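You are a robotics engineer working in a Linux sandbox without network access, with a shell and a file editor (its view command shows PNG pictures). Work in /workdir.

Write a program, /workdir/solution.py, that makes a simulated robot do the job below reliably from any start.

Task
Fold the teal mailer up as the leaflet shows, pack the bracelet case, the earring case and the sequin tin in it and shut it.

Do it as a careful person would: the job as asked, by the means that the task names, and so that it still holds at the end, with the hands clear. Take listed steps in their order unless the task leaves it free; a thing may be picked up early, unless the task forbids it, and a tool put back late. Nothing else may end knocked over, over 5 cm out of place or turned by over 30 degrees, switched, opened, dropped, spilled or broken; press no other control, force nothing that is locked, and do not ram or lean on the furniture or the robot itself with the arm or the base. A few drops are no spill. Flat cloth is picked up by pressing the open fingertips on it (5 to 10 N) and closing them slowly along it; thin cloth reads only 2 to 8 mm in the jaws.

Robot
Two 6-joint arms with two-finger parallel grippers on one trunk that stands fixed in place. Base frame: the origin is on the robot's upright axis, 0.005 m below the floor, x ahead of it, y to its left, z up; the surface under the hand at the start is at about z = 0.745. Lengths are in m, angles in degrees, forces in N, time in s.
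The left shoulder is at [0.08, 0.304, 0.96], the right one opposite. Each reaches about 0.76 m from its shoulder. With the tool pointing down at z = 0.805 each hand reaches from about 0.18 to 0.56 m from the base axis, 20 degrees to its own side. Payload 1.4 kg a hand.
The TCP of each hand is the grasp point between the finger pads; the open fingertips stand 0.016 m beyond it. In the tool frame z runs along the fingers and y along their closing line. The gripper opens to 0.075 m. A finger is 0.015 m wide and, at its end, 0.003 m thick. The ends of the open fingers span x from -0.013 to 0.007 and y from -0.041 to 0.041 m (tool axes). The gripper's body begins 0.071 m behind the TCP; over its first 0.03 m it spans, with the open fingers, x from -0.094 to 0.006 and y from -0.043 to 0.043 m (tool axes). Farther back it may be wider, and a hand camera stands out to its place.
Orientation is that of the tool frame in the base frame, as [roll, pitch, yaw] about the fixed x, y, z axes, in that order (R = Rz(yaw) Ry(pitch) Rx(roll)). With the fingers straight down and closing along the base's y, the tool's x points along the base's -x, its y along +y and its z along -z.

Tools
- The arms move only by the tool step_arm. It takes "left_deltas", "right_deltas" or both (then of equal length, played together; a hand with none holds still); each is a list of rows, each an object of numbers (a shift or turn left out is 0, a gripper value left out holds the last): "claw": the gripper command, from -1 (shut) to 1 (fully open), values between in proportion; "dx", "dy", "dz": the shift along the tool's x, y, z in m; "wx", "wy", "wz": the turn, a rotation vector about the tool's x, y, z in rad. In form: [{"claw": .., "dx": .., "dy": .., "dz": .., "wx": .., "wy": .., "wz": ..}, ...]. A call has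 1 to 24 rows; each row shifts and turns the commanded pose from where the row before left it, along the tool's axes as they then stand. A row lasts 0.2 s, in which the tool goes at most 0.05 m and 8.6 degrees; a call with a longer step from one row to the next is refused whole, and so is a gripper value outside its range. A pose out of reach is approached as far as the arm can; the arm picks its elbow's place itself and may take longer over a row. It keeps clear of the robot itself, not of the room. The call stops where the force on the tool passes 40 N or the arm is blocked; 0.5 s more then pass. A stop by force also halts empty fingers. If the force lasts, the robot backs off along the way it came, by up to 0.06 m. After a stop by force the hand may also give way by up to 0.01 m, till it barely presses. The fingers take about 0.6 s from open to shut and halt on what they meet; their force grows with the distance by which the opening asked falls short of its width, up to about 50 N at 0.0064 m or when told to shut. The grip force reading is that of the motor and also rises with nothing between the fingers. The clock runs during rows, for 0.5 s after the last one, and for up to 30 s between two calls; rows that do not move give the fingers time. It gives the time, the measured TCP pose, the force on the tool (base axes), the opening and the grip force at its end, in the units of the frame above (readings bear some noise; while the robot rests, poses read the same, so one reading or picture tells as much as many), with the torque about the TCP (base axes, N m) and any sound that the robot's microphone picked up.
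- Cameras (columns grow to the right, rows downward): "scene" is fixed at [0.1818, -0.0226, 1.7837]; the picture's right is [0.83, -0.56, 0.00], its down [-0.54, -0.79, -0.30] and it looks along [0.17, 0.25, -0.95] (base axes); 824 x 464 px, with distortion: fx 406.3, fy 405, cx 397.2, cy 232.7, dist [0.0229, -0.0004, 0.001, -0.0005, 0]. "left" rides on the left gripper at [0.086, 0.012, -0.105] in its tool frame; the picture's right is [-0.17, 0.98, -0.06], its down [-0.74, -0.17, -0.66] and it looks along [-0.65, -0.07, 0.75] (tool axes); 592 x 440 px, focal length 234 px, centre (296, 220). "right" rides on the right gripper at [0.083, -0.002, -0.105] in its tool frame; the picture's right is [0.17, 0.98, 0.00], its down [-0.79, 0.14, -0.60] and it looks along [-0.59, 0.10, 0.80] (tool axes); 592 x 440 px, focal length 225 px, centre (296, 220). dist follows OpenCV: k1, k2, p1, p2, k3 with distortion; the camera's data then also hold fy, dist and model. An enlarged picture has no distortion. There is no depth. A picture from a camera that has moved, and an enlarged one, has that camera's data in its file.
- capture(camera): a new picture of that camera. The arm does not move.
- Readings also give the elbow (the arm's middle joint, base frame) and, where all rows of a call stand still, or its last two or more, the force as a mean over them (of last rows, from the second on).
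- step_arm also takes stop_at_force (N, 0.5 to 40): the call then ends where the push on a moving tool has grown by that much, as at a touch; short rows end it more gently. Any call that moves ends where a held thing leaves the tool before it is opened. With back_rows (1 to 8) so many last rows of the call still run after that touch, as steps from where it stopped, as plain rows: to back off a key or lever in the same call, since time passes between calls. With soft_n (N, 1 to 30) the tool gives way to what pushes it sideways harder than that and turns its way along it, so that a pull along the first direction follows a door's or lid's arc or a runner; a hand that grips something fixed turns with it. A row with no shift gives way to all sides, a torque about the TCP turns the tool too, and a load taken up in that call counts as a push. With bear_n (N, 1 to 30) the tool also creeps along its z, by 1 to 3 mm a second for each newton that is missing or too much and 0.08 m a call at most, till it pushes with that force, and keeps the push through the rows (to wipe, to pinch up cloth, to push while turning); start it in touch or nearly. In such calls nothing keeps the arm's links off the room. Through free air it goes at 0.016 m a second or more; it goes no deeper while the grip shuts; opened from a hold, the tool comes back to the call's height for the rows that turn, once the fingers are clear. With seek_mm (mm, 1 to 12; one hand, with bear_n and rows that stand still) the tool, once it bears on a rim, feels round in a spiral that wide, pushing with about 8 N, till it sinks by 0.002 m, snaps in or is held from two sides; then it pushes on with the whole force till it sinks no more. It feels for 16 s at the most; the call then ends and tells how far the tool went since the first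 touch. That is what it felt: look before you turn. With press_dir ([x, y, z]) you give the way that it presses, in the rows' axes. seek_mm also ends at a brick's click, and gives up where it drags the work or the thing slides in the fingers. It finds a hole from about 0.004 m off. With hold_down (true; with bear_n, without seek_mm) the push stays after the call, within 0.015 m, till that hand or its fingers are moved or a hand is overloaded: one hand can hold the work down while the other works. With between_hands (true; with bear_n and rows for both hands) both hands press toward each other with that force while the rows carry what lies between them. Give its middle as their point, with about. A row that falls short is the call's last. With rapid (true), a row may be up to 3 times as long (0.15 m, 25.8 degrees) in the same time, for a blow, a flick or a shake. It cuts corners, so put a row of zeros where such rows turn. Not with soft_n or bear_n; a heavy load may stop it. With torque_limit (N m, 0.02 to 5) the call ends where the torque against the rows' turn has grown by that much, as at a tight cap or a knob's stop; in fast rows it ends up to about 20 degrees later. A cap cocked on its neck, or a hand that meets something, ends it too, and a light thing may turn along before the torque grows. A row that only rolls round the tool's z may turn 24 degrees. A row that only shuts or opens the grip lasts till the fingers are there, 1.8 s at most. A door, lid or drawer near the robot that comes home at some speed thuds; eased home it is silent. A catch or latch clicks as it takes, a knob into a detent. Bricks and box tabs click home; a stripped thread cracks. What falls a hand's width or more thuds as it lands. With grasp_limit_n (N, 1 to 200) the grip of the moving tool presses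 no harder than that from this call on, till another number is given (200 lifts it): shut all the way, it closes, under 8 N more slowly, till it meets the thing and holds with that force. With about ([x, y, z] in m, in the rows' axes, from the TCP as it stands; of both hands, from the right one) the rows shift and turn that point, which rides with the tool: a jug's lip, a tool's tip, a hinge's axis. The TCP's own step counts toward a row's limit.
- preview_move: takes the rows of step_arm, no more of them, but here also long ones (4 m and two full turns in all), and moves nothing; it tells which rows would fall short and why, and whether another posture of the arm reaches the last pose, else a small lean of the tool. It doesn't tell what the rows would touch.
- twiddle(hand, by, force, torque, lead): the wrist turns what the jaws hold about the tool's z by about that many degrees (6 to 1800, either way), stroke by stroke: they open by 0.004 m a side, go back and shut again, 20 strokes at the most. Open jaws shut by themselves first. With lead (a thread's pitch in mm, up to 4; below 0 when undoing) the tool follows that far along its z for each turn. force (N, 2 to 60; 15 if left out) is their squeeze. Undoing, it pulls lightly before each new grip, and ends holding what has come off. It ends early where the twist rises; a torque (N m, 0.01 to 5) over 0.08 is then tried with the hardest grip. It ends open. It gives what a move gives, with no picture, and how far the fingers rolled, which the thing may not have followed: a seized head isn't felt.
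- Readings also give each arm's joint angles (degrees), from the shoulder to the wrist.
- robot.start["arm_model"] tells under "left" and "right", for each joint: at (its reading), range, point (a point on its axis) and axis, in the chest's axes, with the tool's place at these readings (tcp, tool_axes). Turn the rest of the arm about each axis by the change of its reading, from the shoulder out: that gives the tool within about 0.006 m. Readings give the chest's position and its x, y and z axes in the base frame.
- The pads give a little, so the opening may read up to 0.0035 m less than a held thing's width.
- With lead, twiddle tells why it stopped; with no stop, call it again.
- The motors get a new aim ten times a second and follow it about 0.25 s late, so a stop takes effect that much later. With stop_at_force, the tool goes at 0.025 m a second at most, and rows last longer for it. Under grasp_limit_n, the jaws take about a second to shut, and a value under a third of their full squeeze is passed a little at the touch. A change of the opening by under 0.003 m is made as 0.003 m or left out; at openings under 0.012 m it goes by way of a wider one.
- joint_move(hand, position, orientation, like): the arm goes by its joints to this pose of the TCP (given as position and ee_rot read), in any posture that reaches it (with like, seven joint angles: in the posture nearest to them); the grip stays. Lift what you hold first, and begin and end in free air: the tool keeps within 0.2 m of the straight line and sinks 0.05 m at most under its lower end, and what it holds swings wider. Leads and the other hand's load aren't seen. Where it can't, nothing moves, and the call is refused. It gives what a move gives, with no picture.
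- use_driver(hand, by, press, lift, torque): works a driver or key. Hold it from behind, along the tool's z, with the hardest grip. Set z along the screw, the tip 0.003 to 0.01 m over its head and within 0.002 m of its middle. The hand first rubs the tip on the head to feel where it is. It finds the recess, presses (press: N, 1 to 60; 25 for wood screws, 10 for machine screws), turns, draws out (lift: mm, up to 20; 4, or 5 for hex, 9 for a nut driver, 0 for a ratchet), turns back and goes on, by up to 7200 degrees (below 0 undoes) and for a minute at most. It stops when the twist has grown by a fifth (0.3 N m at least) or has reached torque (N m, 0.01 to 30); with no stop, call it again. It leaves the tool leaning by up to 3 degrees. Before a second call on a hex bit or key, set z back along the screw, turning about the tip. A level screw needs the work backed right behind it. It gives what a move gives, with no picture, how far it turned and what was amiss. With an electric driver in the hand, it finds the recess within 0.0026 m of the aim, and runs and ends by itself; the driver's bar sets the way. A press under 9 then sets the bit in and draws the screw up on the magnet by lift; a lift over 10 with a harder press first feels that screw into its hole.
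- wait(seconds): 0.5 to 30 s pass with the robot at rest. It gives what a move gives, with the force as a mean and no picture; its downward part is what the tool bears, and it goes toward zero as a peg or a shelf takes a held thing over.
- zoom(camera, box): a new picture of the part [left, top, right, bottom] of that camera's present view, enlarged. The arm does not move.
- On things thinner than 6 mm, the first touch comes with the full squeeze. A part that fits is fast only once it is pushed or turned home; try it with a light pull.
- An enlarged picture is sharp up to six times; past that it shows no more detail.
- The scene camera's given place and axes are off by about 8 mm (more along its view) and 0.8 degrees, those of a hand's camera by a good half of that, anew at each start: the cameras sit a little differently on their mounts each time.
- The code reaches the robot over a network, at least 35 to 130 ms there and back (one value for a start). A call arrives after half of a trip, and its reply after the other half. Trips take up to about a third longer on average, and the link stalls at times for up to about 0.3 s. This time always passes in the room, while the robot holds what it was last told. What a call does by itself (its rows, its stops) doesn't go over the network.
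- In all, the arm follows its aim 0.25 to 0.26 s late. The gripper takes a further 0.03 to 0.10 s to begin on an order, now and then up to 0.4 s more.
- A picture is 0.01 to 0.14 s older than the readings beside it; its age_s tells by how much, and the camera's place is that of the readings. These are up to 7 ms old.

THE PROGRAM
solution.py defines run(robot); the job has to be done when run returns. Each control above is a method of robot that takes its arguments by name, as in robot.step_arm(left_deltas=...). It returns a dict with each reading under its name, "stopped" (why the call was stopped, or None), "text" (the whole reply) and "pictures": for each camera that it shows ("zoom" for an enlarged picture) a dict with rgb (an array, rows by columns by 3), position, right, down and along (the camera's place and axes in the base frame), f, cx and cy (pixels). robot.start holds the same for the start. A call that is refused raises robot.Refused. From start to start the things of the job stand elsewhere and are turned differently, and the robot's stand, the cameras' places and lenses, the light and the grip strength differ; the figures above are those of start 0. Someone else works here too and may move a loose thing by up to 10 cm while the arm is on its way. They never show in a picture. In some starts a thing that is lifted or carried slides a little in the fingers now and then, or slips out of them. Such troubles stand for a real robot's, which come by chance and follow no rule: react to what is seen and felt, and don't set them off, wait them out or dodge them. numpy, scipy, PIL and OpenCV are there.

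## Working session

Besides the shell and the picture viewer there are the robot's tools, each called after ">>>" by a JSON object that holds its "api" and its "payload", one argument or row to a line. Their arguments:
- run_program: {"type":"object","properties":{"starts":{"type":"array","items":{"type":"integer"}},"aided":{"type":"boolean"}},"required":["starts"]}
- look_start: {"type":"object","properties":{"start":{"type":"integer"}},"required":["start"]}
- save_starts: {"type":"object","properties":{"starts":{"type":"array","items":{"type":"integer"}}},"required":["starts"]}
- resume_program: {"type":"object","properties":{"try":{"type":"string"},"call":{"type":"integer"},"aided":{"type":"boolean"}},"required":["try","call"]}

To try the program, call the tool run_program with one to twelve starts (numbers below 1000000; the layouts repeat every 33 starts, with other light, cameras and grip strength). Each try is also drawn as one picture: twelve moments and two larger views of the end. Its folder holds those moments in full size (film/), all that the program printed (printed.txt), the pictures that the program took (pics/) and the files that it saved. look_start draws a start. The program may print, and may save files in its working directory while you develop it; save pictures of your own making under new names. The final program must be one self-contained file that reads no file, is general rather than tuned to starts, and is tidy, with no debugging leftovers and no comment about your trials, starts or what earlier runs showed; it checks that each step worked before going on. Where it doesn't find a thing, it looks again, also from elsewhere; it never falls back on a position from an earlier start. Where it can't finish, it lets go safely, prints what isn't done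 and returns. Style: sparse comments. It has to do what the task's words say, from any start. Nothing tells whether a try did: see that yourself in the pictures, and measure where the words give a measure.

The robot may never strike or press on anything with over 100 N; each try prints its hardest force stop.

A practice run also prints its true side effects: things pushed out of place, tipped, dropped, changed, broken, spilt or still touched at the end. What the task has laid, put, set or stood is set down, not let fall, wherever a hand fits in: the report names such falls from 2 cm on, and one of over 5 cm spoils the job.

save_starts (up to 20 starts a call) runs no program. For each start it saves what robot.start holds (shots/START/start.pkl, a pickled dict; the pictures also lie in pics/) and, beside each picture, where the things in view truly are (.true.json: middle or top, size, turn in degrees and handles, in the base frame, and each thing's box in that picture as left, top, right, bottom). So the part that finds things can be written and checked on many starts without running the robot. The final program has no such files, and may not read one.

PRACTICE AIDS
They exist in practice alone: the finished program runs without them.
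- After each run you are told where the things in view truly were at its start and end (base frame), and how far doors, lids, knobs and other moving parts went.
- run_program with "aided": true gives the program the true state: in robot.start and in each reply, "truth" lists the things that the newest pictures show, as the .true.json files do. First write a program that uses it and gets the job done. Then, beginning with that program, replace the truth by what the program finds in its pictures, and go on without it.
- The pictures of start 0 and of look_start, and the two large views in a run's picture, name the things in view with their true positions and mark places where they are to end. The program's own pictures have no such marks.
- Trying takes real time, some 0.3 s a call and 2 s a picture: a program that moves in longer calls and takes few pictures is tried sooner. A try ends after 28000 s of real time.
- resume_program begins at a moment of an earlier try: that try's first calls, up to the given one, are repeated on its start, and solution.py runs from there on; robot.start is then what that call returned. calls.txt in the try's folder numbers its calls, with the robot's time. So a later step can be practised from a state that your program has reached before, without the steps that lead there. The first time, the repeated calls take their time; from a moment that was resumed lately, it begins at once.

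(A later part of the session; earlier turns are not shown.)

```bash
cd /workdir && cat src/a_arm.py
```

```text
"""Fold a roll-end mailer, pack three things in it and shut it."""
from contextlib import suppress

import cv2
import numpy as np
from scipy.optimize import least_squares
from scipy.spatial.transform import Rotation

MM = 0.001
HANDS = ("left", "right")
JOINTS = [0, 1, 3, 4, 5, 6]
TIP = np.array([-0.001, 0.0, 0.016])
OPENING = 0.075
WRIST = np.array([-0.043, 0.0, -0.182])
WRIST_LINK = 0.074
HAND_BALLS = MM * np.array([[-4, 36, -20, 40], [-4, -36, -20, 40], [-7, 48, -72, 44], [-7, -48, -72, 44],
                            [-80, 49, -79, 43], [-80, -49, -79, 43], [-52, 0, -135, 61], [-44, 0, -217, 55],
                            [89, 5, -137, 38]])
PLAY = np.radians([0.28, 0.7, 0.65, 0.5, 0.48, 0.4])
STIFFNESS = np.array([80.0, 80.0, 85.0, 14.0, 11.0, 11.0])
LEAD = np.radians([6, 6, 6, 14, 14, 8])
X, Y, Z = np.eye(3)


class Trouble(Exception):
    """A step did not work."""


class OutOfReach(Trouble):
    """A planned pose has no free posture."""


# ---------------------------------------------------------------- geometry

def unit(v):
    v = np.asarray(v, float)
    return v / np.maximum(np.linalg.norm(v, axis=-1, keepdims=True), 1e-12)


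def spin(vector):
    return cv2.Rodrigues(np.asarray(vector, float))[0]


def turn(axis, degrees):
    return spin(unit(axis) * np.radians(degrees))


def rotvec(matrix):
    return Rotation.from_matrix(matrix).as_rotvec()


def frame(rotation=np.eye(3), origin=(0, 0, 0)):
    pose = np.eye(4)
    pose[:3, :3], pose[:3, 3] = rotation, origin
    return pose


def invert(pose):
    return frame(pose[:3, :3].T, -pose[:3, :3].T @ pose[:3, 3])


def carry(pose, points):
    return np.asarray(points, float) @ pose[:3, :3].T + pose[:3, 3]


def about(point, rotation):
    return frame(rotation, point - rotation @ point)


def blend(a, b, share):
    step = rotvec(a[:3, :3].T @ b[:3, :3]) * share
    return frame(a[:3, :3] @ spin(step), a[:3, 3] + (b[:3, 3] - a[:3, 3]) * share)


def apart(a, b):
    """Distance in metres and angle in degrees between two poses."""
    angle = np.linalg.norm(rotvec(a[:3, :3].T @ b[:3, :3]))
    return np.linalg.norm(a[:3, 3] - b[:3, 3]), np.degrees(angle)


def heading(vector):
    return np.degrees(np.arctan2(vector[1], vector[0]))


def wrap(degrees):
    return (degrees + 180) % 360 - 180


def attitude(camera_side, lean_x=0.0, lean_y=0.0):
    """Fingers down, camera toward that heading, wrist leaning toward x and y."""
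    lean = spin(np.radians([-lean_y, lean_x, 0.0]))
    return lean @ turn(Z, camera_side) @ turn(X, 180)


# --------------------------------------------------------------------- arm

class Arm:
    """Kinematics of one arm, as read from its motors and as it truly stands."""

    def __init__(self, name, start):
        model = start["arm_model"][name]
        chest = np.array(start["chest position"])
        self.name = name
        self.home = np.radians(model["at"])[JOINTS]
        self.limits = np.radians(model["range"])[JOINTS] + np.radians([3, -3])
        self.limits[2, 0] = np.radians(22)
        self.points = np.array(model["point"])[JOINTS] + chest
        self.axes = unit(np.array(model["axis"])[JOINTS])
        self.tool = frame(spin(rotvec(np.array(model["tool_axes"]).T)), model["tcp"] + chest)
        self.home_shape = self.shape(self.tool @ frame(origin=TIP))
        self.sense = np.sign(self.shape(self.chain(self.home + 0.01)[0] @ frame(origin=TIP)) - self.home_shape)
        self.offset = np.zeros(6)
        self.sag = np.array([0, -0.025, 0, -0.02, 0, 0])
        self.eye = invert(self.reading(start)) @ camera_pose(start["pictures"][name])
        self.eye_fix = np.eye(4)
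        self.q = self.home.copy()
        self.goal = self.home.copy()
        self.slack = np.zeros(6)
        self.load = np.zeros(9)
        self.command = self.tool.copy()
        self.gap = OPENING

    def reading(self, reply):
        angles = reply[self.name + "_ee_rot"]
        return frame(Rotation.from_euler("xyz", angles, degrees=True).as_matrix(),
                     reply[self.name + "_position"])

    def chain(self, q):
        """The TCP's pose and each joint's point and axis."""
        rotation, shift = np.eye(3), np.zeros(3)
        points, axes = np.empty((6, 3)), np.empty((6, 3))
        for i, (point, axis) in enumerate(zip(self.points, self.axes)):
            points[i], axes[i] = rotation @ point + shift, rotation @ axis
            rotation = rotation @ spin(axis * (q[i] - self.home[i]))
            shift = points[i] - rotation @ point
        return frame(rotation, shift) @ self.tool, points, axes

    def bent(self, q):
        _, points, axes = self.chain(q)
        lever = points[5] - points
        return q + self.offset + self.sag * (axes[:, 0] * lever[:, 1] - axes[:, 1] * lever[:, 0])

    def tip(self, q=None):
        """The true pose of the point between the fingertips."""
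        return self.chain(self.bent(self.q if q is None else q))[0] @ frame(origin=TIP)

    def camera(self, q=None):
        return self.tip(q) @ frame(origin=-TIP) @ self.eye @ self.eye_fix

    def bearing(self, point):
        return heading(np.asarray(point) - self.points[0])

    def shape(self, poses):
        """The six angles that the arm's links make for these fingertip poses."""
        upper, fore = np.linalg.norm(np.diff(self.points[1:4], axis=0), axis=1)
        reach = poses[..., :3, :3] @ WRIST + poses[..., :3, 3] - self.points[0]
        base = np.arctan2(reach[..., 1], reach[..., 0])
        out = np.stack([np.cos(base), np.sin(base), 0 * base], -1)
        aside = np.cross(Z, out)
        x, y, z = np.moveaxis(poses[..., :3, :3], -1, 0)
        pitch = np.arctan2((z * out).sum(-1), -z[..., 2])
        shoulder = self.points[1] - self.points[0]
        ahead = (reach * out).sum(-1) - np.hypot(*shoulder[:2]) - WRIST_LINK * np.sin(pitch)
        above = reach[..., 2] - shoulder[2] + WRIST_LINK * np.cos(pitch)
        elbow = np.arccos(np.clip((ahead ** 2 + above ** 2 - upper ** 2 - fore ** 2) / (2 * upper * fore), -1, 1))
        rise = np.arctan2(above, ahead) + np.arctan2(fore * np.sin(elbow), upper + fore * np.cos(elbow))
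        x, y, z = ((axis * aside).sum(-1) for axis in (x, y, z))
        return np.stack([base, rise, elbow, rise - elbow - pitch, np.arcsin(z.clip(-1, 1)), np.arctan2(x, y)], -1)

    def inverse(self, poses):
        return self.home + self.sense * (self.shape(poses) - self.home_shape)

    def solve(self, pose):
        """Joint readings at which the fingertips truly have this pose."""
        wanted = self.inverse(pose)
        q = wanted - self.offset
        for _ in range(2):
            if not np.all((self.limits[:, 0] < q) & (q < self.limits[:, 1])):
                raise OutOfReach(f"the {self.name} hand cannot reach {pose[:3, 3].round(3).tolist()}")
            q = q + wanted - self.inverse(self.tip(q))
        return q

    def ease(self, poses):
        """How far poses stay from the joints' ends (degrees) and from the robot's body (mm)."""
        q = self.inverse(poses) - self.offset
        joints = np.degrees(np.minimum(q - self.limits[:, 0], self.limits[:, 1] - q).min(-1))
        x, y, z = np.moveaxis(poses[..., :3, :3] @ HAND_BALLS[:, :3].T + poses[..., :3, 3:], -2, 0)
        beam = np.stack([x - 0.14, np.abs(z - 0.823) - 0.025, np.abs(y) - 0.42])
        beam = np.linalg.norm(np.maximum(beam, 0), axis=0)
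        mount = np.hypot(np.maximum(np.hypot(x - 0.06, np.abs(y) - 0.3) - 0.04, 0), np.maximum(z - 0.97, 0))
        room = np.minimum(np.minimum(beam, mount), np.hypot(x, y)) - HAND_BALLS[:, 3]
        return np.minimum(joints, room.min(-1) / MM - 8)

    def order(self, q, load):
        """The pose to command so that the soft joints settle at q.

        The load is the force to exert, followed by a learnt lead for each joint.
        """
        self.slack = np.clip(self.slack + (q - self.goal) / np.radians(0.12), -1, 1)
        self.goal, self.load = q, load
        now, points, axes = self.chain(q)
        torque = np.cross(axes, carry(now, TIP) - points) @ load[:3]
        aim = q + PLAY * self.slack + torque / STIFFNESS + load[3:]
        margin = np.radians([2.5, 2.5, 6, 2.5, 2.5, 2.5])
        return self.chain(np.clip(aim, self.limits[:, 0] - margin, self.limits[:, 1] + margin))[0]

    def row(self, pose, gap):
        step = invert(self.command) @ pose
        self.command, self.gap = pose, gap
        row = dict(zip(("dx", "dy", "dz", "wx", "wy", "wz"),
                       map(float, np.r_[step[:3, 3], rotvec(step[:3, :3])])))
        row["claw"] = float(np.clip(2 * gap / OPENING - 1, -1, 1))
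        return row


def camera_pose(picture):
    axes = np.c_[picture["right"], picture["down"], picture["along"]]
    return frame(spin(rotvec(axes)), picture["position"])


class Path:
    """Planned rows of one arm, each as joint readings, load and opening."""

    def __init__(self, arm):
        self.arm, self.rows = arm, []
        self.q, self.load, self.gap = arm.goal, arm.load, arm.gap

    @property
    def pose(self):
        return self.arm.tip(self.q)

    def add(self, postures, force=None, gap=None, relax=False):
        load = np.zeros(9) if relax else self.load.copy()
        if force is not None:
            load[:3] = force
        gap = self.gap if gap is None else gap
        for i, q in enumerate(postures, 1):
            self.rows.append((q, self.load + (load - self.load) * i / len(postures), gap))
        self.q, self.load, self.gap = postures[-1], load, gap
        return self

    def line(self, pose, step=0.02, rows=1, **options):
        begin = self.pose
        distance, angle = apart(begin, pose)
        count = max(rows, int(np.ceil(max(distance / step, angle / 7.5))))
        return self.add([self.arm.solve(blend(begin, pose, i / count)) for i in range(1, count + 1)], **options)

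    def shift(self, vector, *spacing, **options):
        return self.line(frame(origin=vector) @ self.pose, *spacing, **options)

    def stay(self, rows=1, **options):
        return self.add([self.q] * rows, **options)

    def swing(self, pose, gap=None):
        """Go by the joints, through free air."""
        end = self.arm.solve(pose)
        marks = [self.arm.tip(q) for q in np.linspace(self.q, end, 7)]
        spans = np.array([apart(a, b) for a, b in zip(marks, marks[1:])]) / [0.036, 6.8]
        count = max(1, int(np.ceil(6 * spans.max())))
        return self.add(list(np.linspace(self.q, end, count + 1)[1:]), gap=gap, relax=True)


class Body:
    """Both arms, and the calls that move them."""

    def __init__(self, robot):
        self.robot = robot
        self.arms = {name: Arm(name, robot.start) for name in HANDS}
        self.left, self.right = self.arms["left"], self.arms["right"]
        self.reply = robot.start
        self.heard = ""

    def note(self, reply):
        self.reply = reply
        self.heard += reply["text"]
        for name, arm in self.arms.items():
            if name + "_joint angles" in reply:
                arm.q = np.radians(reply[name + "_joint angles"])[JOINTS]

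    def settle(self, arm):
        """Make the commanded pose known again: it becomes the present one."""
        pose = arm.chain(arm.q)[0]
        angles = Rotation.from_matrix(pose[:3, :3]).as_euler("xyz", degrees=True)
        with suppress(self.robot.Refused):
            self.note(self.robot.joint_move(hand=arm.name, position=pose[:3, 3].tolist(),
                                            orientation=angles.tolist()))
        arm.command, arm.goal = pose, arm.q.copy()
        arm.slack, arm.load = np.zeros(6), np.zeros(9)

    def play(self, *paths, **options):
        length = max(len(path.rows) for path in paths)
        lists = {path.arm.name + "_deltas": [] for path in paths}
        for path in paths:
            if len(path.rows) < length:
                path.stay(length - len(path.rows))
        for i in range(length):
            begins = [path.arm.command for path in paths]
            ends = [path.arm.order(*path.rows[i][:2]) for path in paths]
            parts = int((np.array([apart(*pair) for pair in zip(begins, ends)]) / [0.049, 8.5]).max()) + 1
            for path, begin, end in zip(paths, begins, ends):
                for k in range(1, parts + 1):
                    row = path.arm.row(blend(begin, end, k / parts), path.rows[i][2])
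                    lists[path.arm.name + "_deltas"].append(row)
        total = len(next(iter(lists.values())))
        for first in range(0, total, 24):
            chunk = {key: rows[first:first + 24] for key, rows in lists.items()}
            self.note(self.robot.step_arm(**chunk, **options))
            if self.reply["stopped"] or "out of reach" in self.reply["text"]:
                raise Trouble(self.reply["stopped"] or "an arm fell short")

    def steer(self, *paths, within=3 * MM, tries=2, **options):
        """Play the paths, then lead each joint by what it lags behind."""
        arms = [path.arm for path in paths]
        for _ in range(tries):
            self.play(*paths, **options)
            for arm in arms:
                lead = np.clip(arm.load[3:] + 0.8 * (arm.goal - arm.q), -LEAD, LEAD)
                arm.load = np.r_[arm.load[:3], lead]
            miss = max(apart(arm.tip(), arm.tip(arm.goal))[0] for arm in arms)
            if miss < within:
                break
            paths = [Path(arm).stay() for arm in arms]
        return miss
```

```bash
cd /workdir && cat src/b_model.py dev/x0.py
```

```text
# ------------------------------------------------------------------ mailer
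# Its axes: u to its right, v toward the lid, z up; the origin lies in the middle of the floor's card.

HALF_CARD = 1.3


def mirrored(half):
    return half + [(-u, v) for u, v in reversed(half)]


def cut_panels():
    """Each panel of the blank: its parent, its hinge's place and outward way, and its outline in mm."""
    panels = {
        "floor": (None, 0, X, mirrored([(98.2, -61.5), (98.2, 61.5)])),
        "front": ("floor", 61.5, -Y, mirrored([(4, -114.8), (9, -119.5), (10.3, -124.5), (95.3, -124.5),
                                               (95.3, -61.5)])),
        "back": ("floor", 61.5, Y, mirrored([(95.3, 61.5), (95.3, 124.5)])),
        "lid": ("back", 124.5, Y, mirrored([(87.3, 124.5), (87.3, 243.9)])),
        "tuck": ("lid", 243.9, Y, mirrored([(82.5, 243.9), (82.5, 276), (81.3, 284), (77, 291.5),
                                            (69, 297.7), (59, 300)])),
    }
    ear = [(95.3, 65), (149, 65), (153, 69), (153, 107), (128.5, 120.5), (95.3, 122.5)]
    wing = [(87.3, 127), (96, 128.5), (105, 133), (113, 139), (123, 149.5), (141, 177.5), (141, 218),
            (87.3, 236.5)]
    for side, sign in (("left", -1), ("right", 1)):
        for name, parent, place, outline in (
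                ("front ear", "front", 95.3, [(u, -v) for u, v in reversed(ear)]),
                ("back ear", "back", 95.3, ear),
                ("wing", "lid", 87.3, wing),
                ("outer", "floor", 98.2, [(98.2, -62.8), (161.2, -62.8), (161.2, 62.8), (98.2, 62.8)]),
                ("top", side + " outer", 161.2, [(161.2, -59), (168, -59), (168, 59), (161.2, 59)]),
                ("inner", side + " top", 168, [(168, -58.7), (230, -56), (230, 56), (168, 58.7)])):
            panels[f"{side} {name}"] = (parent, place, sign * X, [(sign * u, v) for u, v in outline][::sign])
    return panels


PANELS = cut_panels()


def fold(angles):
    """The pose of each panel in the mailer's axes, in mm, for these hinge angles."""
    poses = {}
    for name, (parent, place, outward, _) in PANELS.items():
        hinge = about(place * outward, turn(np.cross(outward, Z), angles.get(name, 0.0)))
        poses[name] = poses[parent] @ hinge if parent else np.eye(4)
    return poses
import sys;sys.path.insert(0,'/workdir/dev')
for _f in('a_arm','b_model'):exec(compile(open(f'/workdir/src/{_f}.py').read(),_f,'exec'))
from devkit import *
import vis
def balls(a,q):
    tool,p,_=a.chain(q)
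    return np.vstack([np.linspace(p[1],p[2],6),np.linspace(p[2],p[3],7),carry(tool@frame(origin=TIP),HAND_BALLS[:,:3])])
BR=np.array([50]*6+[22]*6+[68,12,12,8,8,12,12,32,58,16])
def between(b):return (np.linalg.norm(balls(b.left,b.left.goal)[:,None]-balls(b.right,b.right.goal),axis=-1)*1e3-BR[:,None]-BR).min()
def calibrate(b,M):
    obs=[]
    for a in b.arms.values(): b.settle(a)
    park={h:frame(attitude(180),[.3,s*.3,.97]) for h,s in(('left',1),('right',-1))}
    park['right'][1,3]=-.22;park['left'][1,3]=.42
    b.play(Path(b.right).swing(park['right']))
    for h in HANDS:
        a=b.arms[h];c=carry(M,[0.08 if h=='right' else 0,0,0]);az=a.bearing(c)
        for roll,lx,ly,dr,dz in((-80,-10,0,0,.1),(-30,-30,20,.04,.13),(0,0,0,-.02,.08),(30,-25,-20,.08,.12),(80,-15,0,0,.1)):
            for back in np.arange(0,.3,.02):
                try:p=Path(a).swing(frame(turn(Z,az)@attitude(180+roll,lx,ly),c+turn(Z,az)@[dr-back,0,dz]));break
                except OutOfReach:pass
            b.play(p);pic=b.robot.capture(camera=h)['pictures'][h]
            R,t,n,e,sd,_=vis.fitcam(pic,carry(M,vis.P3+[0,0,.0016]),vis.N3@M[:3,:3].T);obs.append((a,a.q.copy(),frame(R,t),sd,pic))
        b.play(Path(a).swing(park[h]))
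    def res(x):
        G=M@frame(turn(Z,np.degrees(x[3])),x[:3])@invert(M);o=[]
        for i,h in enumerate(HANDS):
            y=x[4+i*12:16+i*12];a=b.arms[h];a.offset=y[:6].copy();a.eye_fix=frame(spin(y[9:]),y[6:9])
        for a,q,T,sd,_ in obs:
            T=G@T@invert(a.eye);C=a.camera(q)@invert(a.eye)
            o.append(np.r_[(C[:3,3]-T[:3,3])*1e3,np.degrees(rotvec(C[:3,:3]@T[:3,:3].T))]/np.r_[np.hypot(sd[:3]*300,.6),np.hypot(sd[3:]*20,.18)])
        return np.r_[np.ravel(o),x/np.r_[[.0005]*3,.003,([.015]*4+[.04]*2+[.003]*3+[.005]*3)*2]]
    r=least_squares(res,np.zeros(28),x_scale=.01,loss='soft_l1');log('cal rms',res(r.x)[:60].reshape(-1,6).std(0),r.x[:4]*1e3)
    for a in b.arms.values():log(a.name,np.degrees(a.offset),a.eye[:3,:3]@a.eye_fix[:3,3]*1e3)
    pickle.dump([(a.name,q,T,sd,pic) for a,q,T,sd,pic in obs],open('calobs.pkl','wb'))
def truepose(rb):
    T=rb.truth;c=np.array(T['teal mailer']['centre'])-[0,0,.001]
    return frame(turn(Z,T['teal mailer']['yaw']),c)
class Dev:
    def __init__(s,robot,ck=None,at=None):
        if ck:
            n,s.b,s.M,s.cam=pickle.load(open('/workdir/runs/'+ck,'rb'));s.b.robot=s.rb=Spy(robot,at or n)
            for a in s.b.arms.values():a.load=getattr(a,'load',np.zeros(9));a.limits[2,0]=np.radians(22);a.home_shape=a.shape(a.tool@frame(origin=TIP));a.sense=np.sign(a.shape(a.chain(a.home+.01)[0]@frame(origin=TIP))-a.home_shape)
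            if at and robot.start:
                s.b.note(robot.start)
                for a in s.b.arms.values():s.b.settle(a);a.gap=robot.start[a.name+'_finger_gap']
        else:
            s.rb=Spy(robot);s.b=Body(s.rb);s.M=truepose(s.rb);s.cam=robot.start['pictures']['scene'];T=s.rb.truth
            s.M[:3,:3]=turn(Z,heading(np.array(T['teal mailer right wall top']['centre'])-T['teal mailer left outer wall']['centre']))
            calibrate(s.b,s.M);s.save('cal')
        s.L,s.R=s.b.left,s.b.right;s.rec=[]
    def save(s,tag):
        s.b.robot=None;s.b.heard='';pickle.dump((s.rb.n,s.b,s.M,s.cam),open(tag+'.pkl','wb'));s.b.robot=s.rb;log('SAVED',tag,s.rb.n)
    def P(s,u,v,z,*att): return s.M@frame(attitude(*att) if np.ndim(att[0])==0 else att[0],np.array([u,v,z])*MM)
    def steer(s,*paths,**k):s.go(*paths,how='steer',**k)
    def go(s,*paths,tag='',how='play',**k):
        try:getattr(s.b,how)(*paths,**k)
        except Trouble as e:
            log('TROUBLE',e)
            if 'fell short' in str(e):raise
            for a in s.b.arms.values():s.b.settle(a)
        for p in paths:
            a=p.arm;r=s.b.reply;I=invert(s.M)
            s.rec.append((tag,a.name,a.q,a.goal,a.command,a.load,r[a.name+'_force'],r[a.name+'_wrist_torque']))
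            if tag:log(f'#{s.rb.n}',tag,a.name[0],'at%.0f,%.0f,%.0f'%tuple((I@a.tip(a.goal))[:3,3]*1e3),'err%.0f,%.0f,%.0f'%tuple((I@a.tip()-I@a.tip(a.goal))[:3,3]*1e3),'F%.0f,%.0f,%.0f'%tuple(I[:3,:3]@r[a.name+'_force']),"g",round(r[a.name+"_finger_gap"]*1e3,1),r.get(a.name+"_finger_force"))
    def pic(s,h): return s.rb.capture(camera=h)
    def scene(s,p=(0,30,40),h=.2):
        cam=s.cam;d=carry(s.M,np.array(p)*MM)-cam['position'];z=d@cam['along'];x=d@cam['right']/z*cam['f']+cam['cx'];y=d@cam['down']/z*cam['f']+cam['cy'];h=h/z*cam['f']
        return s.rb.zoom(camera='scene',box=[max(0,int(x-h)),max(0,int(y-h)),min(824,int(x+h)),min(464,int(y+h))])
    def tipzoom(s,a,y=0,h=30):
        pic=s.b.arms[a.name];C=a.eye;d=carry(invert(C),TIP+[0,y,0]);x,y=d[:2]/d[2]*238+[296,220]
        return s.rb.zoom(camera=a.name,box=[int(x-h*1.33),int(y-h),int(x+h*1.33),int(y+h)])
    def track(s):
        t=s.rb.truth.get('teal mailer')
        if t:s.M[:2,3]=t['centre'][:2];s.M[:3,:3]=turn(Z,t['yaw'])
    def nudge(s,a,vec,rows=2,tag='',gap=None,**k):
        v=s.M[:3,:3]@vec*MM/rows
        s.b.note(s.rb.step_arm(**{a.name+'_deltas':[a.row(frame(origin=v)@a.command,a.gap if gap is None else gap) for _ in range(rows)]},**k))
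        I=invert(s.M);p=(I@a.tip())[:3,3]*1e3
        if tag:log(f'#{s.rb.n}',tag,a.name[0],'is',p,'F',I[:3,:3]@s.b.reply[a.name+'_force'])
        return p
    def angle(s,n): return s.rb.truth.get('teal mailer '+n,{'now':0})['now']
    def F(s,*f): return s.M[:3,:3]@f
    def hold(s,a,u,v,att,gap=.06,f=16,tag='hold',z=40):
        s.go(Path(a).swing(s.P(u,v,z,*att),gap=gap).line(s.P(u,v,10,*att),.01).line(s.P(u,v,2,*att),.003).stay(1).stay(4,force=(0,0,-f)),tag=tag)
    def finger(s,u,v,z,att,gap,toward):
        T=s.P(u,v,z,*att);y=T[:3,1]*np.sign(T[:3,1]@s.F(*toward));T[:3,3]+=y*gap/2;return T
```

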